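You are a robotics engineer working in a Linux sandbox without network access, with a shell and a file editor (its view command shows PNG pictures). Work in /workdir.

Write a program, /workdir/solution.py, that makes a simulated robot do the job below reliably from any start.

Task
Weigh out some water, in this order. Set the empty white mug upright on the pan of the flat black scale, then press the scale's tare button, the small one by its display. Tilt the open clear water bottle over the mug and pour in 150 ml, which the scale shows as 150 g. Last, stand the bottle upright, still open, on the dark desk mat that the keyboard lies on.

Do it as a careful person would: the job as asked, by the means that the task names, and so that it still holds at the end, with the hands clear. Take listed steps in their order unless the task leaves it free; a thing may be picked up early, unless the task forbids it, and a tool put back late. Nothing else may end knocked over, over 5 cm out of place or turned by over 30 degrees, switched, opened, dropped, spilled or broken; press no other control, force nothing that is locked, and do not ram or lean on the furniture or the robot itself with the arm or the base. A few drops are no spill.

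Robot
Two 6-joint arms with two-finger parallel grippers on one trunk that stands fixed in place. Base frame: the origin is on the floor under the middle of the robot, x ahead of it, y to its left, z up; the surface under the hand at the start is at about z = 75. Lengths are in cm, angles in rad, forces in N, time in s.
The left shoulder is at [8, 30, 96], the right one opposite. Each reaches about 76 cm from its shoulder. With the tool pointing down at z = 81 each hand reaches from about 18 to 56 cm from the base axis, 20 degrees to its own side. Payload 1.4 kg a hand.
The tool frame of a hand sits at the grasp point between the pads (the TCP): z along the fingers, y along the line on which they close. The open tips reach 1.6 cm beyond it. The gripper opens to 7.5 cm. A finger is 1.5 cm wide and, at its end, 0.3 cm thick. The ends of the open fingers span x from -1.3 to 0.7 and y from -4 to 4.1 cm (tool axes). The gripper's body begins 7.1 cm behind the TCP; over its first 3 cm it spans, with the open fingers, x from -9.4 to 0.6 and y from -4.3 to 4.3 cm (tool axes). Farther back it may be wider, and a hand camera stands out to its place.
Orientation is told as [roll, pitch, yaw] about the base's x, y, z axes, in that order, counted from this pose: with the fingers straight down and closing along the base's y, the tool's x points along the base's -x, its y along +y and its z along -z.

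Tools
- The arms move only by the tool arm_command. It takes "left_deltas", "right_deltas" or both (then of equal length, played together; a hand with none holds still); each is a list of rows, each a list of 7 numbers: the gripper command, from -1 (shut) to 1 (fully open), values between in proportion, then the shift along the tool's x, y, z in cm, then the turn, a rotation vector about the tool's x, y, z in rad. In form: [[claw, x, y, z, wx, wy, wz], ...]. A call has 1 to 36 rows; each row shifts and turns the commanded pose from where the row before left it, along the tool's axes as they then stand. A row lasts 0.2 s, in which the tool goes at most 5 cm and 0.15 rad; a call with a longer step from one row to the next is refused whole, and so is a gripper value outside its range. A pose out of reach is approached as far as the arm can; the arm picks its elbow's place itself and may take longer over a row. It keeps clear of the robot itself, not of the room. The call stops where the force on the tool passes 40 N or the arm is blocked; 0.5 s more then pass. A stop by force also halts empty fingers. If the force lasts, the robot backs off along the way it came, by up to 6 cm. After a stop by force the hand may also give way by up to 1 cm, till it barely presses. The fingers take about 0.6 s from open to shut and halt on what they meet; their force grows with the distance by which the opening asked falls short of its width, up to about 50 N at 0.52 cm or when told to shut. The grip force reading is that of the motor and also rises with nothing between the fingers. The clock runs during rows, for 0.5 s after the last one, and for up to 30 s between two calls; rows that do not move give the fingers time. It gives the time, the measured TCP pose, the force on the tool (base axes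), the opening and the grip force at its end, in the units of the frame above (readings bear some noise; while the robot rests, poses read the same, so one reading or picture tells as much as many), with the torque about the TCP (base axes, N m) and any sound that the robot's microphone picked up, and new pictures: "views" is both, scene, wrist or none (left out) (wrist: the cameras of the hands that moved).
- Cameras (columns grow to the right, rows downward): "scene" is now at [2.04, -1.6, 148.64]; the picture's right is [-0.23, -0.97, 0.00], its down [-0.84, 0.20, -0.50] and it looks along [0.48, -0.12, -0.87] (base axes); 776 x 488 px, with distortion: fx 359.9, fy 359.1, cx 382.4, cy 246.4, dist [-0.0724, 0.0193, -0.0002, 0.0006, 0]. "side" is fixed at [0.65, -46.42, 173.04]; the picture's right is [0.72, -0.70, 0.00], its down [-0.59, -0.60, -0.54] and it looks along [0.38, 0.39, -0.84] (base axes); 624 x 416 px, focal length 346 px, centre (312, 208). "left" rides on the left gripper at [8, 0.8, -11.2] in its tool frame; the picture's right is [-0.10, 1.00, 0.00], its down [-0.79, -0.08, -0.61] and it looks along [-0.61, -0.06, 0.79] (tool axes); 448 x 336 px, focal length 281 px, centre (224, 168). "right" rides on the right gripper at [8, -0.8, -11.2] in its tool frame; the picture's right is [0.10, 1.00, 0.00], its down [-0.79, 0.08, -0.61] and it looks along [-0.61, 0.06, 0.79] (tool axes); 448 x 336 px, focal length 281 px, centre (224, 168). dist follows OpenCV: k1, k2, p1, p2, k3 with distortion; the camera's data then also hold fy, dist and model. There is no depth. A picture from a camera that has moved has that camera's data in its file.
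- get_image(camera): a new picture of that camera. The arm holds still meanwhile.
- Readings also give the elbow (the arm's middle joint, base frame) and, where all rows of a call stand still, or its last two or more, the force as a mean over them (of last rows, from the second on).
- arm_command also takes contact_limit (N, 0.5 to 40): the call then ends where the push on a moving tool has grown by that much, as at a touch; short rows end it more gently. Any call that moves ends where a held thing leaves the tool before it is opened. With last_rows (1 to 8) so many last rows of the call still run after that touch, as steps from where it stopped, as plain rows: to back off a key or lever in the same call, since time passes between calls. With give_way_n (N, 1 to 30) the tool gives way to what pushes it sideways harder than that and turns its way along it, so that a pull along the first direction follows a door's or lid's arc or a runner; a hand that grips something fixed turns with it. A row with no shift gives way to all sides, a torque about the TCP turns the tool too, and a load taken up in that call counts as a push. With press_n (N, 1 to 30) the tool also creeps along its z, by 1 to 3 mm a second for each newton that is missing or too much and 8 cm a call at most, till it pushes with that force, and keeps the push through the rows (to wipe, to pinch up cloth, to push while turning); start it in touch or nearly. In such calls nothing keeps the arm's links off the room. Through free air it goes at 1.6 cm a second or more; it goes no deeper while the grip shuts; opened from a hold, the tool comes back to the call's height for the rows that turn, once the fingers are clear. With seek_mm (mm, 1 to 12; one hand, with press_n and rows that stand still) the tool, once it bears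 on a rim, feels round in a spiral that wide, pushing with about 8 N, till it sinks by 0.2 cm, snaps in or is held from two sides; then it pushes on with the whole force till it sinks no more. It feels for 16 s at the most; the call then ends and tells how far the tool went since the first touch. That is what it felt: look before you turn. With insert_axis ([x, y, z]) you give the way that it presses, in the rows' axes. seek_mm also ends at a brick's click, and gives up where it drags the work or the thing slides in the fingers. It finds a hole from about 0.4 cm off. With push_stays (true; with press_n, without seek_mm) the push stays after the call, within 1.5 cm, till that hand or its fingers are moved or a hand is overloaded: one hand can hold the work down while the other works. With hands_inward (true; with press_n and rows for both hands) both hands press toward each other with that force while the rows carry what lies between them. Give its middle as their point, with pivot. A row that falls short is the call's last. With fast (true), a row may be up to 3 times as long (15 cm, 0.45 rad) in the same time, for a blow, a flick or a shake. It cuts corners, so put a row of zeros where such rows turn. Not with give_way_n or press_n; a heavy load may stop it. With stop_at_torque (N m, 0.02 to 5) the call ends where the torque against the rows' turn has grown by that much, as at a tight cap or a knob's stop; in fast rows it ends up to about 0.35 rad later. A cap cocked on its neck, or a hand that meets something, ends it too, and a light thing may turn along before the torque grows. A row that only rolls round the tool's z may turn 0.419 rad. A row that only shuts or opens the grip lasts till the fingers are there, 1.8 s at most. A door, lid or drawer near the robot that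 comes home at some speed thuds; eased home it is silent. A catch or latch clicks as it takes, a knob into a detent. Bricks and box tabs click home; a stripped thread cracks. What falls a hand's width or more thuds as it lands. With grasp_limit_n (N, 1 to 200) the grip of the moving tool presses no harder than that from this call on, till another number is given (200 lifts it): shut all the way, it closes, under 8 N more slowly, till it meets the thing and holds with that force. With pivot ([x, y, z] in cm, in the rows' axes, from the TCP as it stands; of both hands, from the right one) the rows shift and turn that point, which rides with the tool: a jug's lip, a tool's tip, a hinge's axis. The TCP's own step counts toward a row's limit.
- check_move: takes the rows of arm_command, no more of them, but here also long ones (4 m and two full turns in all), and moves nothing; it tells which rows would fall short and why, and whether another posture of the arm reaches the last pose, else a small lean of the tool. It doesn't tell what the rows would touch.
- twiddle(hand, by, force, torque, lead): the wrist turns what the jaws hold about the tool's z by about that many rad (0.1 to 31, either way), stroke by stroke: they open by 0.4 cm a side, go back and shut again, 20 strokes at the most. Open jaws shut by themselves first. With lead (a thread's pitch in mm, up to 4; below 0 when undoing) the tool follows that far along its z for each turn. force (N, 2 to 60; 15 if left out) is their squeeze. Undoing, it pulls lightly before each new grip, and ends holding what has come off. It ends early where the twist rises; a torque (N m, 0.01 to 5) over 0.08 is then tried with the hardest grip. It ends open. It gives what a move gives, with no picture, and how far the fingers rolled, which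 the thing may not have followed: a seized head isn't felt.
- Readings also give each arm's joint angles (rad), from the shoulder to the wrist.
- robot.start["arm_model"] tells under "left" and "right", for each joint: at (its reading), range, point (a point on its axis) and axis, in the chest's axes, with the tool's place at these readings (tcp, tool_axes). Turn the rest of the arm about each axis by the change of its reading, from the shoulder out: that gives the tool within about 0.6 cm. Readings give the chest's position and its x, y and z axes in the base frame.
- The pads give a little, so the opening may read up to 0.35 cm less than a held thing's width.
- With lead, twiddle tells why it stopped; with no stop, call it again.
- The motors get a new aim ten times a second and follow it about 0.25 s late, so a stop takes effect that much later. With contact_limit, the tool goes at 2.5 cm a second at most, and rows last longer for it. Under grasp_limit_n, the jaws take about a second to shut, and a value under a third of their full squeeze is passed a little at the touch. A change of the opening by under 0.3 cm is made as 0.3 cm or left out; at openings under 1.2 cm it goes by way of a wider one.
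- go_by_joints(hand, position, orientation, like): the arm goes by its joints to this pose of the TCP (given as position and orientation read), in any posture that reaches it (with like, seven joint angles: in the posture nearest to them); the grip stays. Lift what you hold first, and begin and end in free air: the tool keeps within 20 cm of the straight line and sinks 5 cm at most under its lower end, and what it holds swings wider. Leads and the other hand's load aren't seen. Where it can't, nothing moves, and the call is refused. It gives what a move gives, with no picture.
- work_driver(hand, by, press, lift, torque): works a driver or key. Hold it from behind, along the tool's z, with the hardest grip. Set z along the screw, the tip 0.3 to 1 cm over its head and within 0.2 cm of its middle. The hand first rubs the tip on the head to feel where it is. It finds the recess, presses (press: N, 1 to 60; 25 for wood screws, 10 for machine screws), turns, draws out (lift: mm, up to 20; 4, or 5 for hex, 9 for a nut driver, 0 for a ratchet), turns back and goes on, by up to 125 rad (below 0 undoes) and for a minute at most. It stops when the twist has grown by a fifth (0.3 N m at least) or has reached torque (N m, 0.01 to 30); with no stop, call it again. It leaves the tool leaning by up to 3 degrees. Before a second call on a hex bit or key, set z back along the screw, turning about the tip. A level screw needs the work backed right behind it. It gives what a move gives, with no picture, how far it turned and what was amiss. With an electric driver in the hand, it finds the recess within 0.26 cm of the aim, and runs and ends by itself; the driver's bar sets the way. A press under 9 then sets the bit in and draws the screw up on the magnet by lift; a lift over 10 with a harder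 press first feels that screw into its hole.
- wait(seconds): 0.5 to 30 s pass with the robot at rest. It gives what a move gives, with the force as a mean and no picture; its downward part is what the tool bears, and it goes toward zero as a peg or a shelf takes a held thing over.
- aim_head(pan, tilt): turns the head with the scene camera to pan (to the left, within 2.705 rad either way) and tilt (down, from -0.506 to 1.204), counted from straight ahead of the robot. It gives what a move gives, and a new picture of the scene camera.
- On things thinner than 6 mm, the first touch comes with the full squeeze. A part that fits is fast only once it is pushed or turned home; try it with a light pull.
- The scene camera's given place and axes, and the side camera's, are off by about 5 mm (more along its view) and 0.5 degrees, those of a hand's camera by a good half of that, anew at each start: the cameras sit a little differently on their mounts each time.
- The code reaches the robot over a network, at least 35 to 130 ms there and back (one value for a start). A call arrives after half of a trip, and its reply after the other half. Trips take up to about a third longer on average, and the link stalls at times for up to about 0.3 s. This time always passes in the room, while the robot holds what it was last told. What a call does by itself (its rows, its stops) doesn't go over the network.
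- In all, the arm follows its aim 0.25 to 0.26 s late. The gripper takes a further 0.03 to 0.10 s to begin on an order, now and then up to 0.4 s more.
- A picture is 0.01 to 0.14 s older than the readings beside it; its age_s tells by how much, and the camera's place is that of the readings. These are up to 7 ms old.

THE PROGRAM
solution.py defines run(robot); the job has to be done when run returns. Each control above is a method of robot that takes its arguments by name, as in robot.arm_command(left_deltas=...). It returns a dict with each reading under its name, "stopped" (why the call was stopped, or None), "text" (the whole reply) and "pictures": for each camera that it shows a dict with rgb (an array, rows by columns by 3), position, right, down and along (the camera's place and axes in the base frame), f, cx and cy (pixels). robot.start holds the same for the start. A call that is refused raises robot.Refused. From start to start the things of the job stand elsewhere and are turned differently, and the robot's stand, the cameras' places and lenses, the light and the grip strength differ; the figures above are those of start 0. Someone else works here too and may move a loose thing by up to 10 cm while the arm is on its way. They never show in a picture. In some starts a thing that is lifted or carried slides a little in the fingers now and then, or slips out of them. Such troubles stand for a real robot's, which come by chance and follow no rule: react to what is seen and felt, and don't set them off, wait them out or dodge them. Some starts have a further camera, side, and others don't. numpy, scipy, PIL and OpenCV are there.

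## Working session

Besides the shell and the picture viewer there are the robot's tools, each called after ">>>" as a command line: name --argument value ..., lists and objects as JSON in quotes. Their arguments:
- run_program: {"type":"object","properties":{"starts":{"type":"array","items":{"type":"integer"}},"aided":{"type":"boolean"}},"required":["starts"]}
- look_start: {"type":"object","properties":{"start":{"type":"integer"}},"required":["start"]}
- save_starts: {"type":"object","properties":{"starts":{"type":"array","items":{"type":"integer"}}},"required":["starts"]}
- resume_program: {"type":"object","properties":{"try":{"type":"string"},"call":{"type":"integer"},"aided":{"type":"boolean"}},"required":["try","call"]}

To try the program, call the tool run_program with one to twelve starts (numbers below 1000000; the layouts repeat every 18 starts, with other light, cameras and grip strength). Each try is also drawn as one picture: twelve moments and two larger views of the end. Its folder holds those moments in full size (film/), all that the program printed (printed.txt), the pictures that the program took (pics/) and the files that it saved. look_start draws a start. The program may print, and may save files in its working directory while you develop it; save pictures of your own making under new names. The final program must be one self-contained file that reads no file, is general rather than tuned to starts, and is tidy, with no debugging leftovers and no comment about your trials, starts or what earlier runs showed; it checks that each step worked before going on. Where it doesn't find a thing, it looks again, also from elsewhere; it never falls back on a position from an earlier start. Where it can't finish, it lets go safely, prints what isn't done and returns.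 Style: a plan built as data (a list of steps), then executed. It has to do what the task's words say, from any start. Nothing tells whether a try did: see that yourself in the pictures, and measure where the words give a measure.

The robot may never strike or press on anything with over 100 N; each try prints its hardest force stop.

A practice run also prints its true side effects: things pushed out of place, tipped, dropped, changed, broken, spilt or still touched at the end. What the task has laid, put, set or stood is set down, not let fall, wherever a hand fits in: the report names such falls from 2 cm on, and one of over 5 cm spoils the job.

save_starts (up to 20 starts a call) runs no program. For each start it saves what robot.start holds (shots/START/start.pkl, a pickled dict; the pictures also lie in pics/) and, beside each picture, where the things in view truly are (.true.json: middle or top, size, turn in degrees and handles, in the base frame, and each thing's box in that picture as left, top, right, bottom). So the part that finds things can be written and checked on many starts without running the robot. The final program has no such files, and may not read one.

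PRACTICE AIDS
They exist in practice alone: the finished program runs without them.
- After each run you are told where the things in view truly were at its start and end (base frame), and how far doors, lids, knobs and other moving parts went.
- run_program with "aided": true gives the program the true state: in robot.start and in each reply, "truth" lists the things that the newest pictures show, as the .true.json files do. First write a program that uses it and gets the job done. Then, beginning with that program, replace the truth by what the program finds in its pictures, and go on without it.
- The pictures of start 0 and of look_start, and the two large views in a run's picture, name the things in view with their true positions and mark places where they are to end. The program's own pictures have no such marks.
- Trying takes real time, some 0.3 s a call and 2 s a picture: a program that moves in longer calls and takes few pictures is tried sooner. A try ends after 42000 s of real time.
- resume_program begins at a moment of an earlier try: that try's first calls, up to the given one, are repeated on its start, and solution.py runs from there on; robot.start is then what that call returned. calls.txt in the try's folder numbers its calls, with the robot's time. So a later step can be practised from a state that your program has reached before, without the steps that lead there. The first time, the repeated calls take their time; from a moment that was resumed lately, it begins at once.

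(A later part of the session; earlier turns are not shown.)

```bash
cd /workdir/dev; cat src/h_job.py
```

```text
# ---------------------------------------------------------------- pouring

RUN_ON = 0.25               # s for which water still arrives after the picture that ends the pour


class Gauge:
    """A cloud of guesses at the grams in the mug and at the tilt, in degrees, at which the bottle brims.

    Beyond that tilt the water runs as over a weir, and the brim recedes as it runs."""

    def __init__(self, grams, tilt, n=6000):
        self.rng, self.tilt = np.random.default_rng(0), tilt
        self.guesses = self.rng.uniform((grams, tilt, 1.3, 10), (grams, 105, 2.5, 25), (n, 4)).T

    @property
    def grams(self):
        return self.guesses[0]

    def flows(self):
        _, brim, weir, _ = self.guesses
        return weir * np.maximum(self.tilt - brim, 0) ** 2

    def tilt_for(self, flow, period):
        """The tilt that keeps up this flow through the next period, rather too low than too high."""
        _, brim, weir, grams_per_degree = self.guesses
        return np.percentile(brim + np.sqrt(flow / weir) + flow * period / grams_per_degree, 35)

    def advance(self, seconds, tilt):
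        grams, brim, weir, grams_per_degree = self.guesses
        noise = self.rng.standard_t(3, self.guesses.shape)
        grams += 0.25 * noise[0]
        brim += 0.12 * noise[1]
        weir *= np.exp(0.02 * noise[2].clip(-4, 4))
        grams_per_degree *= np.exp(0.03 * noise[3].clip(-4, 4))
        for self.tilt in np.interp(np.arange(8), (1, 5), (self.tilt, tilt)):
            run = np.minimum(self.flows(), 60) * seconds / 8
            grams += run
            brim += run / grams_per_degree

    def weigh(self, shown, steady=False):
        weights = (1 + ((self.grams - shown) / 4.5) ** 2) ** -4
        self.guesses = self.guesses[:, self.rng.choice(len(weights), len(weights), p=weights / weights.sum())]
        self.guesses[0] = shown if steady else self.grams.clip(shown - 6, shown + 6)


class Post:
    """A hand's camera at rest over the scale, with where the display and the mug show from there."""

    def __init__(self, hand, scale, mug):
        self.hand, view = hand, hand.rig.look(hand.name)
        self.scale, panel_quality = locate(view, panel_outline, scale, 5.0, PANEL_SPREAD, (-3, -1.5, 0, 1.5, 3))
        self.mug, mug_quality = locate(view, mug_outline, frame(origin=mug.foot), 5.0)
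        self.reader = Reader(view, self.scale)
        self.good = panel_quality > 0.55 and mug_quality > 0.35 and self.reader.read(view, 0) is not None

    def look(self):
        return self.hand.rig.look(self.hand.name)

    def steady_reading(self, expected):
        """What the display shows once it has come to rest."""
        last = None
        for _ in range(6):
            self.hand.rig.wait(0.8)
            grams = self.reader.read(self.look(), expected)
            if grams is not None and last is not None and abs(grams - last) <= 1:
                return grams
            last = grams
        raise Trouble("the display shows no steady number")


class Spout:
    """Tips the bottle over the mug, and keeps its mouth in place by sightings of the ring on its neck."""

    def __init__(self, hand, pour, rim):
        self.hand, self.pour, self.rim, self.tilt = hand, pour, rim, 0.0
        self.offset, self.spread = np.zeros(3), 1.5 ** 2 * np.eye(3)       # the true place less the read one

    def pose(self, tilt):
        return self.pour.pose(self.rim - self.offset, tilt)

    def bottle(self):
        return shifted(self.hand.pose @ np.linalg.inv(self.pour.grip.pose(np.zeros(3), 0)), self.offset)

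    def miss(self):
        return self.pour.mouth(self.rim, self.tilt) - apply(self.bottle(), BOTTLE_H * UP)

    def sight(self, post, view, reach):
        """Weigh in one sighting, which tells little along the line of sight; says whether the ring showed."""
        expected = shifted(self.bottle(), apply(post.mug, MUG_H * UP) - self.rim)
        found, quality = locate(view, ring_outline, expected, reach, depths=(0,))
        self.spread = self.spread + 0.12 ** 2 * np.eye(3)
        if quality < 0.45:
            return False
        ring = apply(found, RING_H * UP)
        ray = unit(ring - view.eye)
        gain = self.spread @ np.linalg.inv(self.spread + 0.2 ** 2 * np.eye(3) + 5.0 ** 2 * np.outer(ray, ray))
        self.offset = self.offset + gain @ (ring - apply(expected, RING_H * UP))
        self.spread = self.spread - gain @ self.spread
        return True

    def swing(self, tilt, speed):
        tilts = np.linspace(self.tilt, tilt, 2 + int(abs(tilt - self.tilt) / 0.07))[1:]
        self.tilt = max(self.tilt, tilt)
        self.hand.move([self.pose(a) for a in tilts], speed, 0.35)
        self.tilt = tilt

    def nudge(self, *steps):
        """Tip on by these angles, a row for each, and take up half of the mouth's miss."""
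        miss = self.miss()
        size = np.linalg.norm(miss)
        mend = miss * min(0.5, 0.7 / size) if size > 0.3 else np.zeros(3)
        tilts = self.tilt + np.cumsum([0, *steps])
        poses = [self.pose(tilts[0])] + [shifted(self.pose(a), mend) for a in tilts[1:]]
        self.tilt = tilts[-1]
        if not self.hand.send([difference(a, b) for a, b in zip(poses, poses[1:])]):
            raise Trouble(f"the pouring hand was stopped: {self.hand.rig.reading['stopped']}")

    def read_tilt(self):
        return np.degrees(np.arccos(self.bottle()[2, 2]))

    def run(self, post, gauge):
        """Let the water run at a rate that falls as the mug fills, and cut it off at the target."""
        period, clock, unread = 1.0, self.hand.rig.reading["time_s"], 0
        while self.tilt < TILTS[-1] and unread < 3:
            view, now = post.look(), self.hand.rig.reading["time_s"]
            period, clock = np.clip(now - clock, 0.8, 3), now
            gauge.advance(period, self.read_tilt())
            shown = post.reader.read(view, gauge.grams.mean())
            if shown is None or shown < gauge.grams.mean() - 25:
                unread += 1
            else:
                unread = 0
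                gauge.weigh(shown)
            left = TARGET_G - gauge.grams.mean()
            if left <= gauge.flows().mean() * (RUN_ON + period / 2) + 0.3:
                break
            short = gauge.tilt_for(np.clip((left - 8) / 3.8, 3.0, 11), period) - gauge.tilt
            self.sight(post, view, 1.5)
            self.nudge(np.radians(np.clip(0.8 * short, -2.5, 0 if unread else 2.0)))
        self.nudge(*np.radians([-6, -4]))
        gauge.advance(RUN_ON, gauge.tilt)
        gauge.tilt = self.read_tilt()


# ---------------------------------------------------------------- the steps of the job

PARKS = ((0.9, -0.45, 1.5, 1.3, 0, 0), (1.7, -0.45, 1.5, 1.3, 0, 0))       # joints of the left arm
LOOKOUTS = [(swivel, -0.05, 1.55, 1.42, 0, 0) for swivel in (-0.6, 0.0, 0.7)]


@dataclass
class Hold:
    """A thing in a hand."""
    hand: Hand
    what: str
    widths: tuple               # readings of the opening that show it between the fingers
    opening: float              # the opening that frees it
    away: np.ndarray            # the hand's way off it, in the tool frame
    home: np.ndarray            # the hand's pose where it took the thing
    error: np.ndarray           # that pose as the planned one sees it

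    @property
    def firm(self):
        return self.widths[0] < self.hand.width < self.widths[1]

    def check(self):
        if not self.firm:
            raise Trouble(f"the {self.what} is not between the fingers")


class Job:
    """What is known of the desk and what has been done, with the actions of the plan."""

    def __init__(self, robot):
        self.rig, self.facts, self.doubts = Rig(robot), set(), 0
        self.scale = self.spots = self.mug = self.bottle = None
        self.mug_sightings, self.presses, self.posts = [], [], []
        self.hold = self.grip = self.pourer = self.pour = self.post = self.spout = None
        self.grams, self.wet = 0, False

    # ---- looking

    def columns(self):
        held = self.hold.what if self.hold else None
        return (self.mug.columns if held != "mug" else []) + (bottle_columns(self.bottle) if held != "bottle" else [])

    def raise_to(self, hand, posture):
        q = np.array(posture) * (1 if hand.name == "left" else -1, 1, 1, 1, 1, 1)
        hand.travel(hand.arm.poses(q)[0], hand.space(floor=FREE_Z), 1.5)

    def park(self, posture=PARKS[0]):
        for hand in self.rig.hands.values():
            hand.rise()
        for hand in self.rig.hands.values():
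            hand.opening = 7.5
            self.raise_to(hand, posture)

    def viewpoints(self):
        """Pictures of the desk, in batches that take more and more effort."""
        self.park()
        yield self.rig.look_round()
        if "head pan, tilt" in self.rig.reading:
            ahead, tilt = self.rig.reading["head pan, tilt"]
            views = []
            for pan in (ahead + 0.6, ahead - 0.6):
                self.rig.call("aim_head", pan=pan, tilt=tilt)
                views.append(self.rig.look("scene"))
            self.rig.call("aim_head", pan=ahead, tilt=tilt)
            yield views
        self.park(PARKS[1])
        yield self.rig.look_round()
        for hand in self.rig.hands.values():
            views = []
            for posture in LOOKOUTS:
                self.raise_to(hand, posture)
                views.append(self.rig.look(hand.name))
            self.raise_to(hand, PARKS[0])
            yield views

    def recognise(self, views):
        """Note the things that these pictures show; returns the names of those still unknown."""
        doubt = 0.08 * (len(views) - 1)
        scale, evidence = find_scale(views)
        if evidence > 0.45 + doubt:
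            self.scale = scale
        mat, evidence = find_mat(views)
        spots, rooms = find_spots(views, mat)
        if evidence > 0.45 + doubt and (rooms > 5.5).any():
            self.spots = spots, rooms
        foot, evidence = find_standing(views, bottle_score)
        self.bottle = foot if evidence > 0.55 + doubt else None
        foot, evidence = find_standing(views, mug_score)
        if self.scale is not None and np.linalg.norm(foot - self.scale[:3, 3]) < 7:
            foot, evidence = find_standing(views, mug_score, self.scale[2, 3], foot)
        self.mug = None
        if evidence > 0.55 + doubt:
            upright = (2, 2, 0.05, 0.002, 0.002, 0.002)
            self.mug_sightings = [(view, locate(view, mug_shadow, frame(origin=foot), 1.5, upright, (0,))[0]) for view in views]
            self.mug = Mug(foot, find_handle(self.mug_sightings))
        things = {"scale": self.scale, "mat": self.spots, "bottle": self.bottle, "mug": self.mug}
        return [name for name, thing in things.items() if thing is None]

    def survey(self):
        """Find all things, from the more viewpoints the more often a thing was not where it seemed to be."""
        views, missing = [], []
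        for effort, batch in enumerate(self.viewpoints(), 2):
            views += batch
            missing = self.recognise(views)
            if not missing and effort >= self.doubts:
                break
        if missing:
            raise Trouble(f"no picture shows the {' or the '.join(missing)}")
        if np.linalg.norm(self.mug.foot - self.scale[:3, 3]) > 4:
            self.facts.discard("mug set")

    def follow_bottle(self):
        """Note where the bottle stands now, if the room's cameras show it somewhere else."""
        foot, evidence = find_standing(self.rig.look_round(), bottle_score, near=self.bottle)
        if evidence > 0.6 and np.linalg.norm(foot - self.bottle) > 2.5:
            self.bottle = foot

    def sight(self, hand, what, outline, pose, spread=SPREAD):
        view = self.rig.look(hand.name)
        found, quality = locate(view, outline, pose, 4.0, spread)
        if quality < 0.38:
            self.doubts += 1
            raise Trouble(f"the hand's camera does not see the {what} where it should be")
        return view, found

    def close_in(self, hand, what, outline, pose, station, gaps, spread=SPREAD):
        """Lead the hand through station(gap) for each gap, sighting anew the thing that should be at `pose`.

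        Returns the motion that takes `pose` to where the thing last showed."""
        gaps, guess = list(gaps), pose
        for _ in range(len(gaps) + 4):
            _, found = self.sight(hand, what, outline, guess, spread)
            fix, guess = found @ np.linalg.inv(pose), level(found)
            if np.linalg.norm(difference(hand.pose, fix @ station(gaps[0]))[0]) < 0.5 + 0.14 * gaps[0]:
                gaps.pop(0)
            if not gaps:
                return fix
            hand.line(fix @ station(gaps[0]), 0.5)
        raise Trouble(f"the {what} does not stay in its place")

    # ---- holding

    def best_hand(self, plan):
        """The hand for which plan(hand) gives the highest merit, with the plan for it."""
        plans = {hand: plan(hand) for hand in self.rig.hands.values()}
        hand = max(plans, key=lambda h: plans[h][0] - 0.5 * (h.pose[2, 3] > FREE_Z + 3) * (plans[h][0] > 0))
        if plans[hand][0] <= 0:
            raise Trouble("neither hand has room for it")
        return hand, plans[hand][1]

    def take(self, hold, force, load, lift):
        hand, self.hold = hold.hand, hold
        hand.grip(0, grasp_limit_n=force)
        hold.check()
        hand.load = load
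        hand.line(shifted(hold.home, lift * UP), 0.35, 0.4)
        hold.check()

    def carry_over(self, rest, above):
        hand = self.hold.hand
        hand.carry(shifted(rest, above * UP), hand.space(self.columns()), 0.5)
        self.hold.check()

    def release(self):
        hold, self.hold = self.hold, None
        hold.hand.load = None
        hold.hand.grip(hold.opening)
        hold.hand.line(hold.hand.pose @ frame(origin=hold.away), 0.35, 1.0)

    def let_go(self):
        """Stand whatever is held where it came from, or failing that where it is, and draw the hand off."""
        self.facts -= {"found", "mug held", "watching", "bottle held"}
        spout, self.spout, hold = self.spout, None, self.hold
        if hold is None:
            return
        if hold.firm:
            with suppress(Trouble):
                if spout is not None:
                    spout.swing(0, 0.6)
                self.carry_over(hold.home, LIFT)
            hold.hand.lower(frame(hold.hand.pose[:3, :3], at_height(hold.hand.pose[:3, 3], hold.home[2, 3])))
        self.release()

    # ---- the mug

    def pick_mug(self):
        if not self.wet:
            self.facts.discard("tared")
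        for _ in range(3):
            hand, grip = self.best_hand(lambda h: plan_pinch(
                h.space(bottle_columns(self.bottle), hand_balls(PINCH_OPENING), CLUTTER_Z), self.mug, self.scale))
            hand.opening = PINCH_OPENING
            hand.travel(grip.pose(self.mug, 7), hand.space(self.columns(), floor=CLUTTER_Z))
            view, found = self.sight(hand, "mug", mug_outline, frame(origin=self.mug.foot))
            self.mug_sightings.append((view, found))
            before = self.mug.handle
            self.mug = Mug(at_height(apply(found, MUG_H * UP), self.mug.foot[2]), find_handle(self.mug_sightings))
            if abs(wrap(self.mug.handle - before)) < 0.35:
                break
        hand.line(grip.pose(self.mug, 7))
        mug = frame(origin=self.mug.foot)
        fix = self.close_in(hand, "mug", mug_outline, mug, lambda gap: grip.pose(self.mug, gap), (7, 3.5))
        hand.line(fix @ grip.pose(self.mug), 0.4)
        self.mug = Mug(at_height(apply(fix, self.mug.rim), self.mug.foot[2]), self.mug.handle)
        self.grip, here = grip, hand.pose
        hold = Hold(hand, "mug", (0.2, 1.3), PINCH_OPENING, 7 * here[2, :3], here, np.linalg.inv(grip.pose(self.mug)) @ here)
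        self.take(hold, 200, balls_in(here, self.mug.balls), 4.2)

    def follow_scale(self):
        """Note where the scale lies now, if the room's cameras show it somewhere else; says whether they do."""
        found, evidence = find_scale(self.rig.look_round(), self.scale)
        moved = evidence > 0.45 and np.linalg.norm(apply(found, DISPLAY) - apply(self.scale, DISPLAY)) > 2.5
        if moved:
            self.scale = found
        return moved

    def set_mug(self):
        hand = self.hold.hand
        for attempt in range(3):
            ease, goal = plan_mug_goal(hand.space(self.columns(), hand_balls(PINCH_OPENING), CLUTTER_Z), self.grip, self.mug, self.scale)
            if ease <= 0:
                raise Trouble("the pan is out of reach")
            rest = self.grip.pose(goal) @ self.hold.error
            self.carry_over(rest, 2.4)
            if attempt == 2 or not self.follow_scale():
                break
        hand.lower(rest)
        self.mug = goal
        self.release()
        _, found = self.sight(hand, "mug", mug_outline, frame(origin=goal.foot))
        if np.linalg.norm((apply(found, MUG_H * UP) - goal.rim)[:2]) > 2.5:
            raise Trouble("the mug does not stand where it was set")

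    def read_display(self, hand):
        view, found = self.sight(hand, "display", panel_outline, self.scale, PANEL_SPREAD)
        return Reader(view, found).read(view, 0)

    def press_tare(self, hand, axes, depth):
        """Press the button if the display is legible from there; says whether it then shows zero."""
        def station(gap):
            return tool_pose(axes, TIP, apply(self.scale, BUTTON) + gap * UP)

        hand.opening = 0
        hand.travel(station(5), hand.space(self.columns(), floor=CLUTTER_Z))
        if self.read_display(hand) is None:
            return False
        fix = self.close_in(hand, "display", panel_outline, self.scale, station, (5, 2), PANEL_SPREAD)
        hand.line(fix @ station(1.3), 0.4, 0.2)
        hand.follow(between(hand.pose, fix @ station(-depth)), 0.25, contact_limit=18)
        hand.line(fix @ station(5), 0.5, 1.0)
        self.scale = level(fix @ self.scale, self.scale[2, 3])
        self.rig.wait(1.0)
        return self.read_display(hand) in (-1, 0, 1)

    def tare(self):
        for depth in (1.5, 1.7, 2.2, 2.6):
            hand, axes = self.best_hand(lambda h: plan_press(
                h, h.space(self.columns(), hand_balls(0), 70), self.scale, self.presses[-3:]))
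            self.presses.append(axes)
            if self.press_tare(hand, axes, depth):
                return
        raise Trouble("the display does not go to zero")

    # ---- the bottle

    def plan_pouring(self, hand):
        """The first grip with which this hand has room to take the bottle and pour, or else the best: (merit, pour)."""
        best = -1, None
        for grip in BOTTLE_GRIPS:
            ease, _ = plan_approach(Space(hand.arm, hand_balls(7.5), self.mug.columns), grip, self.bottle, 0)
            if ease > max(best[0], 0) and best[0] < 0.7:
                room, pour = plan_pour(hand.arm, grip, self.mug, self.scale)
                best = max(best, (min(ease, room), pour), key=lambda plan: plan[0])
        return best

    def apart(self, hand, poses, other):
        """Those poses from which the hand's camera sees the mug from another side than from `other`."""
        mouth = self.mug.rim + 4 * UP
        ray = unit((other @ hand.camera)[:3, 3] - mouth)
        return [pose for pose in poses if unit((pose @ hand.camera)[:3, 3] - mouth) @ ray < np.cos(0.45)]

    def take_post(self, hand, poses):
        """Bring the hand to the first of these poses from which the display and the mug show well."""
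        for _ in range(4):
            if not poses:
                break
            with suppress(Trouble):
                hand.travel(poses[0], hand.space(self.columns(), floor=CLUTTER_Z), 1.0)
                self.post = Post(hand, self.scale, self.mug)
                if self.post.good:
                    return
            poses = [pose for pose in poses if np.linalg.norm((pose - poses[0]) @ hand.camera[:, 3]) > 4]
        raise Trouble("no place is found from which the display and the mug show")

    def check_mug(self, post):
        """Make sure that the mug stands on the pan, and note where."""
        place = apply(np.linalg.inv(post.scale) @ post.mug, np.zeros(3))
        if abs(place[:2]).max() > 3.6:
            self.facts.discard("mug set")
            raise Trouble("the mug is not on the pan")
        foot = at_height(apply(self.scale, place), self.scale[2, 3])
        if np.linalg.norm(foot - self.mug.foot) > 1.8:
            self.mug = Mug(foot, self.mug.handle)

    def watch(self):
        self.follow_bottle()
        plans = {hand: self.plan_pouring(hand) for hand in self.rig.hands.values()}
        watcher, self.pourer = sorted(plans, key=lambda h: (plans[h][0] > 0.3, -np.linalg.norm(h.arm.base - self.bottle)))
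        ease, self.pour = plans[self.pourer]
        if ease <= 0:
            raise Trouble("neither hand has room to take the bottle and pour")
        if self.pourer.pose[2, 3] < FREE_Z:
            self.pourer.rise()
            self.raise_to(self.pourer, PARKS[0])
        self.posts = plan_watch(watcher, self.columns(), self.scale, self.mug, self.pour, self.pourer)
        watcher.opening = 7.5
        self.take_post(watcher, self.posts and self.apart(watcher, self.posts, self.posts[0]) + self.posts)
        self.check_mug(self.post)
        if not self.wet and abs(self.post.steady_reading(0)) > 2:
            self.facts.discard("tared")
            raise Trouble("the display does not show zero")

    def pick_bottle(self):
        hand, grip, foot = self.pourer, self.pour.grip, self.bottle
        hand.opening = 7.5
        space = hand.space(self.mug.columns, hand_balls(7.5))
        ease, approach = plan_approach(space, grip, foot, self.pour.toward + self.pour.twist)
        if ease <= 0:
            raise Trouble("the hand has no room at the bottle")
        gaps = [8, 4.2]
        for gap in (12, 17):
            if merit(space, [[approach.pose(foot, back) for back in (gap - 2, gap)]])[0] < 0.4:
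                break
            gaps.insert(0, gap)
        hand.travel(approach.pose(foot, gaps[0]), hand.space(self.columns(), hand_balls(7.5)))
        away = np.linalg.solve(approach.pose(foot), approach.pose(foot, 8))[:3, 3]
        try:
            fix = self.close_in(hand, "bottle", bottle_outline, frame(origin=foot), lambda gap: approach.pose(foot, gap), gaps)
        except Trouble:
            if np.linalg.norm((hand.pose[:3, 3] - foot)[:2]) < 7:
                hand.line(hand.pose @ frame(origin=away / 2), 0.35, 1.0)
            raise
        hand.line(fix @ approach.pose(foot), 0.3)
        self.bottle, here = at_height(apply(fix, foot + grip.height * UP), foot[2]), hand.pose
        error = np.linalg.inv(approach.pose(self.bottle)) @ here
        self.take(Hold(hand, "bottle", (3.5, 7.0), 7.5, away, here, error), 25, grip.balls, LIFT)

    def pour_water(self):
        hand, watcher = self.pourer, self.post.hand
        hand.carry(self.pour.pose(self.mug.rim, 0), hand.space(self.columns()), 0.5)
        self.hold.check()
        self.post = Post(watcher, self.scale, self.mug)
        self.check_mug(self.post)
        self.spout = spout = Spout(hand, self.pour, self.mug.rim)
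        spout.swing(SAFE_TILT, 0.5)
        self.hold.check()
        seen = spout.sight(self.post, self.post.look(), 4.0)
        self.take_post(watcher, self.apart(watcher, self.posts, watcher.pose) + [watcher.pose])
        if not (spout.sight(self.post, self.post.look(), 4.0) or seen):
            raise Trouble("the bottle's mouth does not show over the mug")
        spout.swing(SAFE_TILT, 0.4)
        self.grams = self.post.steady_reading(self.grams)
        gauge, self.wet = Gauge(self.grams, spout.read_tilt()), True
        for _ in range(4):
            if self.grams >= TARGET_G - 2:
                break
            self.hold.check()
            spout.run(self.post, gauge)
            self.grams = self.post.steady_reading(gauge.grams.mean())
            gauge.weigh(self.grams, steady=True)
        spout.swing(0, 0.5)
        self.spout = None
        if self.grams < TARGET_G - 5:
            raise Trouble(f"the scale shows only {self.grams} g")

    def stand_bottle(self):
        hand = self.hold.hand
        self.hold.check()
        space = hand.space(self.columns(), hand_balls(7.5), DESK_Z + 1)
        ease, (spot, approach) = plan_stand(space, self.pour.grip, *self.spots, hand.pose)
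        if ease <= 0:
            raise Trouble("no free place on the mat is within reach")
        rest = approach.pose(spot) @ self.hold.error
        self.carry_over(rest, 3.0)
        hand.lower(rest)
        self.hold.away = np.linalg.solve(approach.pose(spot), approach.pose(spot, 8))[:3, 3]
        self.bottle = spot
        self.release()
        _, found = self.sight(hand, "bottle", bottle_outline, frame(origin=spot))
        if np.linalg.norm((apply(found, self.pour.grip.height * UP) - spot)[:2]) > 3.5:
            raise Trouble("the bottle does not stand where it was set")


# ---------------------------------------------------------------- the plan

@dataclass
class Step:
    words: str
    action: Callable
    result: str                 # the fact that it brings about
    serves: str = None          # the fact that makes it needless

    def due(self, facts):
        return self.result not in facts and self.serves not in facts


PLAN = [
    Step("find the scale, the mug, the bottle and the mat", Job.survey, "found", serves="bottle set"),
    Step("pick up the mug", Job.pick_mug, "mug held", serves="mug set"),
    Step("set the mug on the scale's pan", Job.set_mug, "mug set"),
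    Step("press the tare button", Job.tare, "tared"),
    Step("bring a camera over the display", Job.watch, "watching", serves="poured"),
    Step("pick up the bottle", Job.pick_bottle, "bottle held", serves="bottle set"),
    Step(f"pour in {TARGET_G} g", Job.pour_water, "poured"),
    Step("stand the bottle on the mat", Job.stand_bottle, "bottle set"),
    Step("draw the hands clear", Job.park, "clear"),
]
MOST_SETBACKS = 7


def run(robot):
    job, setbacks = Job(robot), 0
    while (due := [step for step in PLAN if step.due(job.facts)]) and setbacks < MOST_SETBACKS:
        try:
            due[0].action(job)
            job.facts.add(due[0].result)
        except Trouble as trouble:
            print(f"Could not {due[0].words}: {trouble}.")
            setbacks += 1
            with suppress(Trouble):
                job.let_go()
    if due:
        with suppress(Trouble):
            job.park()
        print(f"Not done: {'; '.join(step.words for step in due)}.")
    else:
        print(f"Done; the scale shows {job.grams} g.")
```

```bash
cd /workdir/dev; cat src/g_plan.py; grep -n -B8 -A8 "crack" ../runs/010_start0/log.txt | cut -c1-220; grep -n -B8 -A8 "crack" ../runs/010_start2/log.txt | cut -c1-220
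```

```text
# ---------------------------------------------------------------- choosing poses

CLUTTER_Z = DESK_Z + 1.8                    # top of the flat things that lie about
PINCH = np.array([-1.2, 0, -0.85])          # the point of the fingers that meets the mug's rim
TIP = np.array([-0.3, 0, 1.6])
PINCH_OPENING = 4.2
LIFT = 3.4
TILTS = np.radians([0, 12, 24, 36, 48, 56, 64, 72, 80, 88, 96, 102])
SAFE_TILT = TILTS[4]                        # no water runs yet
FIELD_OF_VIEW = np.array([0.67, 0.53])      # half angles of a hand's camera


def merit(space, poses, roomy=3.0):
    """Ease of each row of poses: 1 or more if it is roomy, below 0 if it is not to be tried."""
    poses = np.asarray(poses)
    q = space.arm.joints(poses).reshape(len(poses), -1, 6)
    value = (space.arm.slack(q.reshape(-1, 6)).reshape(q.shape[:2]).min(1) - MIN_SLACK) / 0.2
    for k in np.array_split(np.flatnonzero(value > 0), 1 + (value > 0).sum() * q.shape[1] // 200):
        if len(k):
            gap = space.clearance(q[k].reshape(-1, 6)).reshape(len(k), -1).min(1)
            value[k] = np.minimum(value[k], (gap - 0.15 * roomy) / (0.85 * roomy))
    return np.minimum(value, 1 + 0.1 * (value - 1))


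def best_of(options, merits, costs=0.0):
    """The option that is easiest for its cost: (merit, option)."""
    k = int(np.argmax(np.where(merits > 0, merits - np.asarray(costs), -9)))
    return merits[k], options[k]


def sight_gap(eye, points, balls):
    """By how much the lines of sight from `eye` to the points miss all of the balls."""
    lines, centres = np.asarray(points, float) - eye, balls[:, :3] - eye
    along = np.clip(lines @ centres.T / (lines * lines).sum(-1)[..., None], 0, 1)
    return (np.linalg.norm(along[..., None] * lines[..., None, :] - centres, axis=-1) - balls[:, 3]).min(-1)


def in_sight(hand, poses, targets, opening):
    """For each pose of the hand: 1 if its camera sees all targets well past the fingers, below 0 if not."""
    cameras = np.asarray(poses) @ hand.camera
    seen = (targets - cameras[:, None, :3, 3]) @ cameras[:, :3, :3]
    border = (FIELD_OF_VIEW - abs(np.arctan2(seen[..., :2], seen[..., 2:]))).min((1, 2))
    past = sight_gap(hand.camera[:3, 3], apply(hand.camera, seen), hand_balls(opening)[:-4]).min(1) / 15
    return np.minimum(np.minimum(border, past) / 0.12, 1)


def circle(centre, radius, n=8):
    return centre + radius * Kinematics.ray(np.arange(n) * 2 * np.pi / n, np.full(n, np.pi / 2))


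def display_corners(scale):
    return apply(scale, DISPLAY + np.array([(1, 1, 0), (1, -1, 0), (-1, -1, 0), (-1, 1, 0)]) * (*DISPLAY_SIZE, 0) / 2)


def bottle_columns(foot):
    return [(foot, BOTTLE_R, foot[2] + 15), (foot, 2.6, foot[2] + 17.5), (foot, 1.8, foot[2] + BOTTLE_H)]


def balls_in(pose, balls):
    """Balls of the base frame as the tool at `pose` sees them."""
    return np.column_stack([apply(np.linalg.inv(pose), balls[:, :3]), balls[:, 3]])


@dataclass
class Mug:
    foot: np.ndarray
    handle: float

    @property
    def rim(self):
        return self.foot + MUG_H * UP

    @property
    def columns(self):
        return [(self.foot, MUG_R, self.rim[2]), (self.foot + 5.7 * heading(self.handle), 2.0, self.rim[2] - 0.5)]

    @property
    def balls(self):
        return np.array([[*(self.foot + h * UP), MUG_R] for h in (3.9, 7.0)]
                        + [[*(self.foot + 5.7 * heading(self.handle) + 5.5 * UP), 2.6]])


@dataclass
class MugGrip:
    """A pinch of the mug's wall from above, `side` round from its handle."""
    side: float
    facing: float
    dip: float

    def pose(self, mug, above=0.0):
        where = mug.handle + self.side
        rim = mug.rim + (MUG_R - 0.25) * heading(where)
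        return tool_pose(tool_axes(where + self.facing, self.dip), PINCH, rim + above * UP)


def plan_mug_goal(space, grip, mug, scale):
    """How the mug is to stand on the pan, best with its handle away from the display: (merit, goal)."""
    spins = np.radians(np.arange(-120, 121, 15))
    goals = [Mug(scale[:3, 3], mug.handle + spin) for spin in spins]
    aside = bearing(scale[:3, 0]) - 0.7
    merits = merit(space, [[grip.pose(goal, h) for h in (0, 6)] for goal in goals])
    costs = 0.08 * abs(spins) + 0.3 * np.maximum(abs(wrap(mug.handle + spins - aside)) - 0.8, 0)
    return best_of(goals, np.where(merits > 0, np.maximum(merits - costs, 0.01), -1))


def plan_pinch(space, mug, scale):
    """The best pinch for this arm to take the mug to the pan with: (merit, grip)."""
    grips = [MugGrip(*g) for g in itertools.product(np.radians(np.arange(60, 301, 15)), (-np.pi / 2, np.pi / 2),
                                                    np.radians([70, 82, 58]))]
    picks = merit(space, [[g.pose(mug, h) for h in (0, 7)] for g in grips])
    puts = [plan_mug_goal(space, g, mug, scale)[0] if pick > 0 else -1 for g, pick in zip(grips, picks)]
    costs = [0.6 * abs(g.dip - np.radians(70)) + 0.15 * max(0, 1.6 - abs(wrap(g.side))) for g in grips]
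    return best_of(grips, np.minimum(picks, puts), costs)


def plan_press(hand, space, scale, tried):
    """The best axes, unlike those tried, for shut fingers on the button with the display in sight: (merit, axes)."""
    options = [tool_axes(*o) for o in itertools.product(np.radians(np.arange(-180, 180, 10)), np.radians([86, 78, 70, 60]))]
    poses = np.array([[tool_pose(axes, TIP, apply(scale, BUTTON) + h * UP) for h in (0, 2, 5)] for axes in options])
    sight = np.minimum(*(in_sight(hand, poses[:, k], display_corners(scale), 0) for k in (1, 2)))
    steep = unit((poses[:, 2] @ hand.camera)[:, :3, 3] - apply(scale, DISPLAY))[:, 2]
    alike = [max([0] + [axes[:, 1] @ other[:, 1] - 0.6 for other in tried]) for axes in options]
    costs = 0.5 * (1 - sight) + 2 * np.maximum(0.85 - steep, 0) + 3 * np.array(alike)
    return best_of(options, merit(space, poses, 2.5), costs)


@dataclass
class BottleGrip:
    """A grip round the bottle, `height` above its foot, with the fingers `dip` below the horizon.

    With no roll, the hand's camera is below the fingers."""
    dip: float
    height: float
    roll: float = 0.0

    def axes(self, yaw):
        return tool_axes(yaw, self.dip) @ turn(self.roll * UP)

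    def point(self, height):
        """The point of the bottle's axis at this height, in the tool frame."""
        return self.axes(0)[2] * (height - self.height) - 0.3 * UP

    def pose(self, foot, yaw):
        return tool_pose(self.axes(yaw), self.point(0), foot)

    @cached_property
    def balls(self):
        heights = (3.2, 5.5, 8, 10.5, 13, 15, 16.7, 18.3, 20)
        return np.array([[*self.point(h), np.interp(h, *BOTTLE_SIDE) + 0.25 * (h > 4)] for h in heights])

    @cached_property
    def shape(self):
        return np.vstack([hand_balls(2 * BOTTLE_R), self.balls])


BOTTLE_GRIPS = [BottleGrip(np.radians(dip), height, roll)
                for dip, height, roll in ((21, 8.8, 0), (15, 10.2, 0), (28, 8.4, 0), (28, 9.0, np.pi), (38, 9.0, np.pi))]


@dataclass
class Approach:
    """The way of the open hand to a grip on the bottle, rising by `slope` as it backs off."""
    grip: BottleGrip
    yaw: float
    slope: float

    def pose(self, foot, back=0.0):
        return shifted(self.grip.pose(foot, self.yaw), back * (self.slope * UP - heading(self.yaw)))


def plan_approach(space, grip, foot, facing, step=5):
    """The best approach to a bottle that stands at `foot`: (merit, approach)."""
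    options = [Approach(grip, yaw, slope) for yaw in np.radians(np.arange(-180, 180, step)) for slope in (0.15, 0.5, 1.0)]
    poses = [[o.pose(foot, back) for back in (0, 2.5, 5, 8)] + [o.pose(foot + LIFT * UP)] for o in options]
    return best_of(options, merit(space, poses, 2.5), [0.12 * abs(wrap(o.yaw - facing)) + 0.25 * o.slope for o in options])


def plan_stand(space, grip, spots, rooms, here):
    """The best of the free spots on the mat for the bottle: (merit, (spot, approach))."""
    costs = 0.25 * np.maximum(7.5 - rooms, 0) + 0.015 * np.linalg.norm(spots - here[:3, 3], axis=1)
    order = np.argsort(costs)[:40]
    plans = [plan_approach(space, grip, spots[k], bearing(here[:3, 2]), 10) for k in order]
    return best_of([(spots[k], plan[1]) for k, plan in zip(order, plans)], np.array([plan[0] for plan in plans]), costs[order])


def mouth_track(grip, twist):
    """How far the mouth stays back from the middle of the mug's rim, and above it, at each of TILTS."""
    track = []
    for tilt in TILTS:
        back = np.interp(np.degrees(tilt), (0, 48, 64), (13, 1.5, 0.8))
        axes = turn((0, tilt, 0)) @ grip.axes(twist)
        centres, radii = (grip.shape[:, :3] - grip.point(BOTTLE_H)) @ axes.T - (back, 0, 0), grip.shape[:, 3]
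        side = np.maximum(np.linalg.norm(centres[:, :2], axis=1) - MUG_R, 0)
        reach = radii + (2.6 if tilt <= SAFE_TILT else 1.2)
        over_mug = (np.sqrt(np.maximum(reach ** 2 - side ** 2, 0)) - centres[:, 2])[side < reach]
        over_pan = radii + 2.0 - MUG_H - centres[:, 2]
        track.append((back, max(*over_mug, *over_pan)))
    return np.array(track)


@dataclass
class Pour:
    """The bottle tips towards `toward`; upright, the fingers point `twist` round from there."""
    grip: BottleGrip
    toward: float
    twist: float
    track: np.ndarray

    def mouth(self, rim, tilt):
        back, above = (np.interp(tilt, TILTS, values) for values in self.track.T)
        return rim - back * heading(self.toward) + above * UP

    def pose(self, rim, tilt):
        axes = turn(tilt * heading(self.toward + np.pi / 2)) @ self.grip.axes(self.toward + self.twist)
        return tool_pose(axes, self.grip.point(BOTTLE_H), self.mouth(rim, tilt))


def plan_pour(arm, grip, mug, scale):
    """The best way to tip the bottle, with its mouth low and from beside the display: (merit, pour)."""
    tracks = {twist: mouth_track(grip, twist) for twist in np.radians([35, 45, 60, 75, 90, -35, -45, -60, -75, -90])}
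    options = [Pour(grip, toward, *item) for toward in np.radians(np.arange(-180, 180, 7.5)) for item in tracks.items()]
    poses = [[o.pose(mug.rim, tilt) for tilt in TILTS] for o in options]
    merits = np.minimum(merit(Space(arm, grip.shape, mug.columns, floor=CLUTTER_Z), poses, 1.2),
                        merit(Space(arm, grip.shape, floor=DESK_Z), poses))
    sideways = np.array([np.cos(o.toward - bearing(scale[:3, 0])) for o in options])
    costs = 0.7 * np.maximum(sideways + 0.2, 0) + [0.12 * o.track[7:10, 1].mean() for o in options]
    return best_of(options, merits, costs)


def plan_watch(hand, columns, scale, mug, pour, pourer):
    """Poses, the best first, from which the free hand sees the display and the bottle's mouth over the mug."""
    rng, n = np.random.default_rng(1), 20000
    display, mouth = apply(scale, DISPLAY), pour.mouth(mug.rim, 1.2)
    targets = np.array([*display_corners(scale), mug.rim, mouth - 1.5 * heading(pour.toward), mouth])
    away, elevation = rng.uniform(20, 32, n), rng.uniform(*np.radians([53, 75]), n)
    eyes = display + away[:, None] * Kinematics.ray(rng.uniform(-np.pi, np.pi, n), np.pi / 2 - elevation)
    along = unit(unit(targets[2:6] - eyes[:, None]).mean(1) + rng.normal(0, 0.2, (n, 3)))
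    right = unit(np.cross(UP, along))
    right = unit(right + np.tan(rng.uniform(-1.2, 1.2, (n, 1))) * np.cross(along, right))
    cameras = np.tile(np.eye(4), (n, 1, 1))
    cameras[:, :3, :3], cameras[:, :3, 3] = np.stack([right, np.cross(along, right), along], -1), eyes
    poses = cameras @ np.linalg.inv(hand.camera)
    sight = in_sight(hand, poses, targets, 7.5)
    keep = (sight > 0.25) & (hand.arm.slack(hand.arm.joints(poses)) > 0.12)
    if not keep.any():
        return []
    poses, eyes, sight = poses[keep], eyes[keep], sight[keep]

    tipped = [pour.pose(mug.rim, tilt) for tilt in np.radians([0, 25, 50, 70, 90])]
    centres, radii = pourer.arm.balls(pourer.arm.joints(tipped), pour.grip.shape)
    space = Space(hand.arm, hand_balls(7.5), columns, (centres.reshape(1, -1, 3), np.tile(radii, len(tipped))), CLUTTER_Z)
    ease = merit(space, poses[:, None], 4.5)
    blocks = np.column_stack([centres[2:, :-5].reshape(-1, 3), np.tile(radii[:-5] - 0.6, 3)])
    gaps = np.array([min(sight_gap(eye, targets, blocks).min(), sight_gap(eye, targets[:4], mug.balls).min()) for eye in eyes])
    score = np.minimum.reduce([sight, ease, gaps / 1.5]) - 0.04 * np.linalg.norm(eyes - display, axis=1)
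    return [poses[k] for k in np.argsort(-score) if ease[k] > 0.25 and gaps[k] > 0]
82-#72    locate bottle_outline q 0.61 at [34.58 12.58 76.26] d [-0.14 -0.17  0.01] rot [-0.2 -0.6  0. ]
83-#73 t109.0 pick_bottle/close_in/line l n5 [33.38 16.3  85.89] F [-0.8  1.3  1.9] w 7.5 0.0 
84-#74 t109.8 pick_bottle/close_in/line/settle l n1 [33.17 16.21 85.61] F [-1.6  1.6  0.4] w 7.5 0.1 
85-#75    locate bottle_outline q 0.65 at [34.43 12.08 76.29] d [-0.15 -0.5   0.03] rot [-1.5 -0.1  0.1]
86-#76 t111.9 pick_bottle/line l n7 [34.15 12.27 84.64] F [-3.6  2.2  2. ] w 7.5 0.1 
87-#77 t112.7 pick_bottle/line/settle l n1 [34.59 11.94 85.05] F [-2.   2.4  1.4] w 7.5 0.1 
88-#78 t114.2 pick_bottle/take/grip l n2 [34.62 11.9  85.07] F [-2.6  2.9  3.5] w 5.47 20.2 
89-#79 t116.0 pick_bottle/take/line l n6 [33.47 12.42 86.4 ] F [ 0.1 -0.8 -7.1] w 5.12 22.4 
90:   TEXT ['heard: crack']
91-#80 t117.3 pick_bottle/take/line/settle l n4 [34.51 12.11 88.17] F [ 1.2 -0.1 -8.1] w 5.11 21.4 
92-#81 t122.1 pour_water/carry l n21 [58.62 -2.82 90.1 ] F [-12.8   3.   -3.9] w 5.11 21.0 
93-#82 t123.6 pour_water/carry/settle l n4 [58.46 -2.7  87.57] F [ 7.6 -0.6 -2.8] w 5.11 21.3 
94-#83    locate panel_outline q 0.98 at [ 50.19 -10.36  77.94] d [ 0.64 -0.23  1.14] rot [ 0.5 -1.  -1.1]
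95-#83    locate mug_outline q 0.83 at [ 50.12 -11.44  78.91] d [ 1.03 -0.13  2.11] rot [ 1.7 -3.2  0.4]
96-#83    READ 0 exp 0 true tilt 2
97-#84 t128.0 pour_water/swing l n16 [55.56 -3.37 86.09] F [ 7.2 -4.1 -5.3] w 5.06 23.4 
98-#85 t129.4 pour_water/swing/settle l n4 [56.34 -3.74 87.54] F [-2.8  1.5 -6.2] w 5.05 22.2 
69-#64    locate bottle_outline q 0.72 at [34.71 14.21 75.8 ] d [-0.1  -0.1  -0.06] rot [ 0.9 -0.3  0.1]
70-#65 t89.5 pick_bottle/close_in/line l n5 [33.59 17.89 85.59] F [-0.2  2.6  2.8] w 7.5 0.0 
71-#66 t90.4 pick_bottle/close_in/line/settle l n1 [33.27 17.78 84.98] F [-0.1  0.  -0.4] w 7.5 0.1 
72-#67    locate bottle_outline q 0.80 at [34.55 14.02 75.72] d [-0.15 -0.19 -0.08] rot [ 0.7 -0.4  0.1]
73-#68 t92.5 pick_bottle/line l n7 [34.29 13.66 84.23] F [-1.9  2.7  4.1] w 7.5 0.1 
74-#69 t93.3 pick_bottle/line/settle l n1 [34.56 13.64 84.44] F [-2.1  0.5  2. ] w 7.5 0.0 
75-#70 t95.3 pick_bottle/take/grip l n2 [34.61 13.52 84.46] F [2.  2.7 0.3] w 5.43 20.5 
76-#71 t97.1 pick_bottle/take/line l n6 [33.39 14.09 85.79] F [ 1.7  0.1 -9.1] w 5.08 20.8 
77:   TEXT ['heard: crack']
78-#72 t98.4 pick_bottle/take/line/settle l n4 [34.5  13.94 87.7 ] F [-1.6 -1.7 -6.2] w 5.08 21.3 
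79-#73 t101.6 pour_water/carry l n13 [50.33  9.67 89.07] F [-4.7  1.  -3.2] w 5.08 20.3 
80-#74 t102.8 pour_water/carry/settle l n3 [50.34  9.67 87.61] F [-6.2 -0.6 -3.2] w 5.08 20.7 
81-#75    locate panel_outline q 0.99 at [44.96 -1.16 77.5 ] d [0.12 0.36 0.7 ] rot [0.3 0.2 0.2]
82-#75    locate mug_outline q 0.88 at [43.81 -1.78 77.78] d [ 0.12 -0.73  0.98] rot [ 2.9  0.7 -0.5]
83-#75    READ 0 exp 0 true tilt 1
84-#76 t107.2 pour_water/swing l n16 [48.56  8.42 86.96] F [ 3.2 -1.5 -5.9] w 5.08 21.2 
85-#77 t108.2 pour_water/swing/settle l n2 [48.64  8.38 87.38] F [-0.7  0.7 -6.9] w 5.08 21.1 
```

```bash
cd /workdir/runs; for r in 00[6-9]_* 010_*; do echo == $r; grep -E "pick_bottle/take|grip" $r/log.txt | grep -v "w 0\.\|w 7.5\|w 4\." | cut -c1-140 | head -5; grep -c crack $r/log.txt; done; ls 010_start0 | grep -v pkl; cat 010_start0/printed.txt; grep -rn "broken" --include=*.txt --include=*.json . | cut -c1-300 | head
```

```text
== 006_start1
0
== 007_start1
0
== 008_start1
['stopped', 'text', 'time_s', 'left_position', 'left_orientation', 'left_wrist_force', 'left_wrist_torque', 'left_gripper_width', 'left_gras
0
== 009_start1
#64 t85.4 pick_bottle/take/grip l n2 [43.38 15.99 83.91] F [0.8 0.8 0.9] w 5.66 20.1 
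#65 t87.2 pick_bottle/take/line l n6 [42.06 16.43 85.33] F [-0.3  0.4 -6.4] w 5.48 20.9 
#66 t88.6 pick_bottle/take/line/settle l n4 [43.27 15.98 87.04] F [ 5.   2.1 -6.9] w 5.48 20.5 
#210 t187.8 stand_bottle/release/grip l n2 [58.69 26.79 84.83] F [-2.6 -1.6  0.9] w 7.47 0.0 
0
== 009_start4
#352 t515.9 pick_bottle/take/grip l n2 [49.97 14.24 83.82] F [-6.4  0.   1.1] w 5.68 21.6 
#353 t517.6 pick_bottle/take/line l n6 [48.81 14.62 84.46] F [ 0.9 -0.5 -7.6] w 5.68 20.9 
#354 t519.2 pick_bottle/take/line/settle l n5 [49.97 14.58 86.79] F [ 0.6 -0.4 -6.9] w 5.68 21.4 
#355 t520.0 pick_bottle/take/line/settle l n1 [50.22 14.29 87.49] F [ 0.9 -0.2 -4.3] w 5.68 21.2 
#506 t615.8 stand_bottle/release/grip l n2 [65.39 23.71 84.32] F [0.7 0.9 0.1] w 7.48 0.3 
0
== 010_start0
#78 t114.2 pick_bottle/take/grip l n2 [34.62 11.9  85.07] F [-2.6  2.9  3.5] w 5.47 20.2 
#79 t116.0 pick_bottle/take/line l n6 [33.47 12.42 86.4 ] F [ 0.1 -0.8 -7.1] w 5.12 22.4 
#80 t117.3 pick_bottle/take/line/settle l n4 [34.51 12.11 88.17] F [ 1.2 -0.1 -8.1] w 5.11 21.4 
#128 t205.0 pick_bottle/take/grip l n2 [34.9 11.4 85. ] F [-0.1  0.6  1.2] w 5.15 23.9 
#129 t206.8 pick_bottle/take/line l n6 [33.53 11.9  86.33] F [-0.9 -0.5 -6.7] w 5.02 22.0 
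1
== 010_start10
#70 t115.3 pick_bottle/take/grip l n2 [18.   52.19 85.51] F [ 0.2 -2.6  0.2] w 5.8 18.2 
#71 t117.1 pick_bottle/take/line l n6 [17.8  52.28 87.62] F [ 0.3  1.9 -7.8] w 5.57 21.5 
#72 t118.1 pick_bottle/take/line/settle l n2 [17.81 52.01 88.68] F [ 0.   0.4 -5.7] w 5.57 22.0 
#163 t189.3 stand_bottle/release/grip l n2 [31.1  61.31 85.56] F [-0.5 -3.2  2. ] w 7.46 0.1 
0
== 010_start2
#70 t95.3 pick_bottle/take/grip l n2 [34.61 13.52 84.46] F [2.  2.7 0.3] w 5.43 20.5 
#71 t97.1 pick_bottle/take/line l n6 [33.39 14.09 85.79] F [ 1.7  0.1 -9.1] w 5.08 20.8 
#72 t98.4 pick_bottle/take/line/settle l n4 [34.5  13.94 87.7 ] F [-1.6 -1.7 -6.2] w 5.08 21.3 
#175 t169.9 stand_bottle/release/grip l n2 [60.03 25.92 84.95] F [-2.1 -0.6  1.7] w 7.48 0.1 
1
== 010_start3
#62 t96.1 pick_bottle/take/grip l n2 [38.63 27.41 83.92] F [-2.5 -1.   0.4] w 5.59 20.7 
#63 t97.9 pick_bottle/take/line l n6 [37.26 27.57 85.38] F [ 2.8 -0.5 -8.1] w 5.45 21.0 
#64 t99.2 pick_bottle/take/line/settle l n4 [38.27 27.7  86.89] F [-0.4  0.7 -6.9] w 5.45 20.9 
#65 t100.0 pick_bottle/take/line/settle l n1 [38.61 27.58 87.44] F [-4.  -4.5 -5.1] w 5.45 20.3 
#162 t173.6 stand_bottle/release/grip l n2 [70.67 25.64 84.55] F [-6.3 -0.5  2.4] w 7.49 0.0 
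0
== 010_start5
#66 t95.7 pick_bottle/take/grip l n2 [45.05 21.1  84.59] F [-2.2  0.3  1.9] w 5.81 21.4 
#67 t98.0 pick_bottle/take/line l n6 [44.11 21.36 86.25] F [-0.8 -1.3  0. ] w 5.72 23.2 
#68 t99.3 pick_bottle/take/line/settle l n3 [44.54 21.22 87.06] F [ 1.5  1.4 -7.3] w 5.72 22.5 
#69 t100.3 pick_bottle/take/line/settle l n2 [44.99 21.22 87.93] F [ 1.9 -0.7 -6.5] w 5.72 23.0 
0
== 010_start6
#70 t101.6 pick_bottle/take/grip l n2 [40.44 11.38 83.36] F [-1.9 -0.7  0.7] w 5.62 21.4 
#71 t103.4 pick_bottle/take/line l n6 [39.01 12.06 84.73] F [  3.6  -1.9 -10. ] w 5.59 20.9 
#72 t104.9 pick_bottle/take/line/settle l n4 [40.16 11.79 86.22] F [-3.4 -0.2 -5.5] w 5.59 21.5 
#73 t105.7 pick_bottle/take/line/settle l n1 [40.44 11.49 86.7 ] F [-1.4  0.8 -7.6] w 5.54 21.4 
#206 t202.2 stand_bottle/release/grip l n2 [68.32 15.77 84.22] F [-0.5 -0.2  1. ] w 7.49 0.1 
0
calls.txt
film
film.png
log.txt
pics
printed.txt
solution.py
Could not pick up the mug: the hand's camera does not see the mug where it should be.
Could not pour in 150 g: the bottle's mouth does not show over the mug.
Done; the scale shows 152 g.
```

```bash
cd /workdir/runs; grep -n "grasp_limit" 010_start0/calls.txt 010_start2/calls.txt 010_start5/calls.txt| cut -c1-200; sed -n 74,80p 010_start0/calls.txt | cut -c1-200; cat ../dev/devtools.py; cat ../dev/exp3.py | head -40; cat ../dev/build.sh
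```

```text
74 109.8 s arm_command
75 109.8 s get_image
76 111.9 s arm_command
77 112.7 s arm_command
78 114.2 s arm_command
79 116.0 s arm_command
80 117.3 s arm_command

# ---- development only
import pickle, sys, time, traceback
np.set_printoptions(precision=2,suppress=True,linewidth=200)
_log=open('log.txt','w'); _n=[0]; _S={}
def log(*a): print(*a,file=_log,flush=True)
def _stack(): return '/'.join(f.name for f in traceback.extract_stack()[:-2] if f.filename==__file__ and not f.name.startswith('_') and f.name not in('run','<listcomp>','<lambda>','call','send','follow','move','look'))
_call=Rig.call
def _logged(self,tool,**k):
    _S['rig']=self; r=_call(self,tool,**k); _n[0]+=1
    if r.get('pictures'):
        d={a:b for a,b in self.reading.items() if a not in('arm_model',)}; d['tag']=_stack(); _S['shot']=d
        pickle.dump(d,open(f"shot_{_n[0]:03d}_{'_'.join(r['pictures'])}.pkl",'wb'))
    if tool=='arm_command':
        h=self.hands['left' if 'left_deltas' in k else 'right']
        log(f"#{_n[0]} t{self.reading['time_s']:.1f} {_stack()} {h.name[0]} n{len(k[h.name+'_deltas'])}",h.pose[:3,3],'F',h.read('wrist_force'),'w',h.width,h.read('grasp_force'),r.get('stopped') or '')
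    if 'reach' in r['text'] or 'sound' in r['text'] or 'heard' in r['text']:
        log('   TEXT',[l for l in r['text'].split('\n') if not any(l.startswith(p) for p in('left_','right_','chest','time','head','left joints','right joints'))])
    return r
Rig.call=_logged
def true(name):
    for t in _S['rig'].reading.get('truth',[]):
        if t['name']==name: return t
_locate=locate
def locate(view,outline,pose,*a,**k):
    f,q=_locate(view,outline,pose,*a,**k)
    if outline is not mug_shadow and view.play!=5:
        s,r=difference(pose,f); log(f'#{_n[0]}    locate {outline.__name__} q {q:.2f} at',f[:3,3],'d',(f-pose)[:3,3],'rot',np.degrees(r).round(1))
        pickle.dump((outline.__name__,pose,f,q),open(f'fit_{_n[0]:03d}_{outline.__name__}.pkl','wb'))
    return f,q
_read=Reader.read
def _r(self,view,e):
    v=_read(self,view,e); t=true('water bottle'); log(f'#{_n[0]}    READ',v,'exp',round(e),'true tilt',t and t['tilt']); return v
Reader.read=_r
_rec=Job.recognise
def _recog(self,views):
    m=_rec(self,views); log('FOUND missing',m,'scale',None if self.scale is None else (self.scale[:3,3],round(np.degrees(bearing(self.scale[:3,0])))),'mug',self.mug,'bottle',self.bottle); return m
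Job.recognise=_recog
for _f in ('find_standing','find_flat'):
    def _w(*a,_g=globals()[_f],**k):
        r=_g(*a,**k); log('   ',_g.__name__,a[1].__name__,len(a[0]),r[0] if r[0].ndim==1 else r[0][:3,3],round(r[1],2)); return r
    globals()[_f]=_w
_nudge=Spout.nudge
def _nd(self,*s):
    b=self.bottle(); log('      NUDGE t',self.hand.rig.reading['time_s'],'cmd',np.degrees(self.tilt).round(2),'meas',np.degrees(np.arccos(b[2,2])).round(2),'step',np.degrees(s).round(2),'miss',self.miss(),'off',self.offset); _nudge(self,*s)
Spout.nudge=_nd
_run=run
def run(robot):
    try: _run(robot)
    except Exception: log(traceback.format_exc()); print("FAILED",traceback.format_exc()[-420:])
_let=Job.let_go
def _lg(self): log('TROUBLE',traceback.format_exc().strip().split('\n')[-1]); _let(self)
Job.let_go=_lg

def run(robot):
    try: go(robot)
    except Exception: log(traceback.format_exc()); print("FAILED",traceback.format_exc()[-420:])
def go(robot):
    st=pickle.load(open('/workdir/shots/1/start.pkl','rb'))
    class Fake: start=st
    rig=Rig(Fake); rig.robot=robot; log(list(robot.start)); rig.wait(.5); L,R=rig.hands['left'],rig.hands['right']; L.opening=0
    grip=BOTTLE_GRIPS[0]; pour=Pour(grip,np.radians(-120),np.radians(75)); rim=np.array([46.2,-2.6,86.3])
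    def pose(a): return shifted(pour.pose(rim,np.radians(a)),(0,0,-1.0*(a>77)))
    last=pour.pose(rim,np.radians(76))
    for a,n in ((78,1),(83,14),(86,14),(79,10),(88,10),(90,10),(92,10),(80,8)):
        nxt=pose(a); L.send([difference(x,y) for x,y in zip([last]+between(last,nxt,2,.06),between(last,nxt,2,.06))]); last=nxt; rig.tag=f'tilt{a}'
        for k in range(n):
            rig.look('right'); t=true(rig,'water bottle')
            if k>=4: rig.wait(.5 if k<10 else 1.5)
        log(a,rig.reading['time_s'],t and t['tilt'],L.read('wrist_force'),L.width)
    rig.wait(10); rig.look('right')
#!/bin/bash
# build.sh [extra dev file]: concatenate the parts into solution.py
cd /workdir/dev; cat src/*.py $@ > ../solution.py; python3 -m py_compile ../solution.py && wc -l ../solution.py
```

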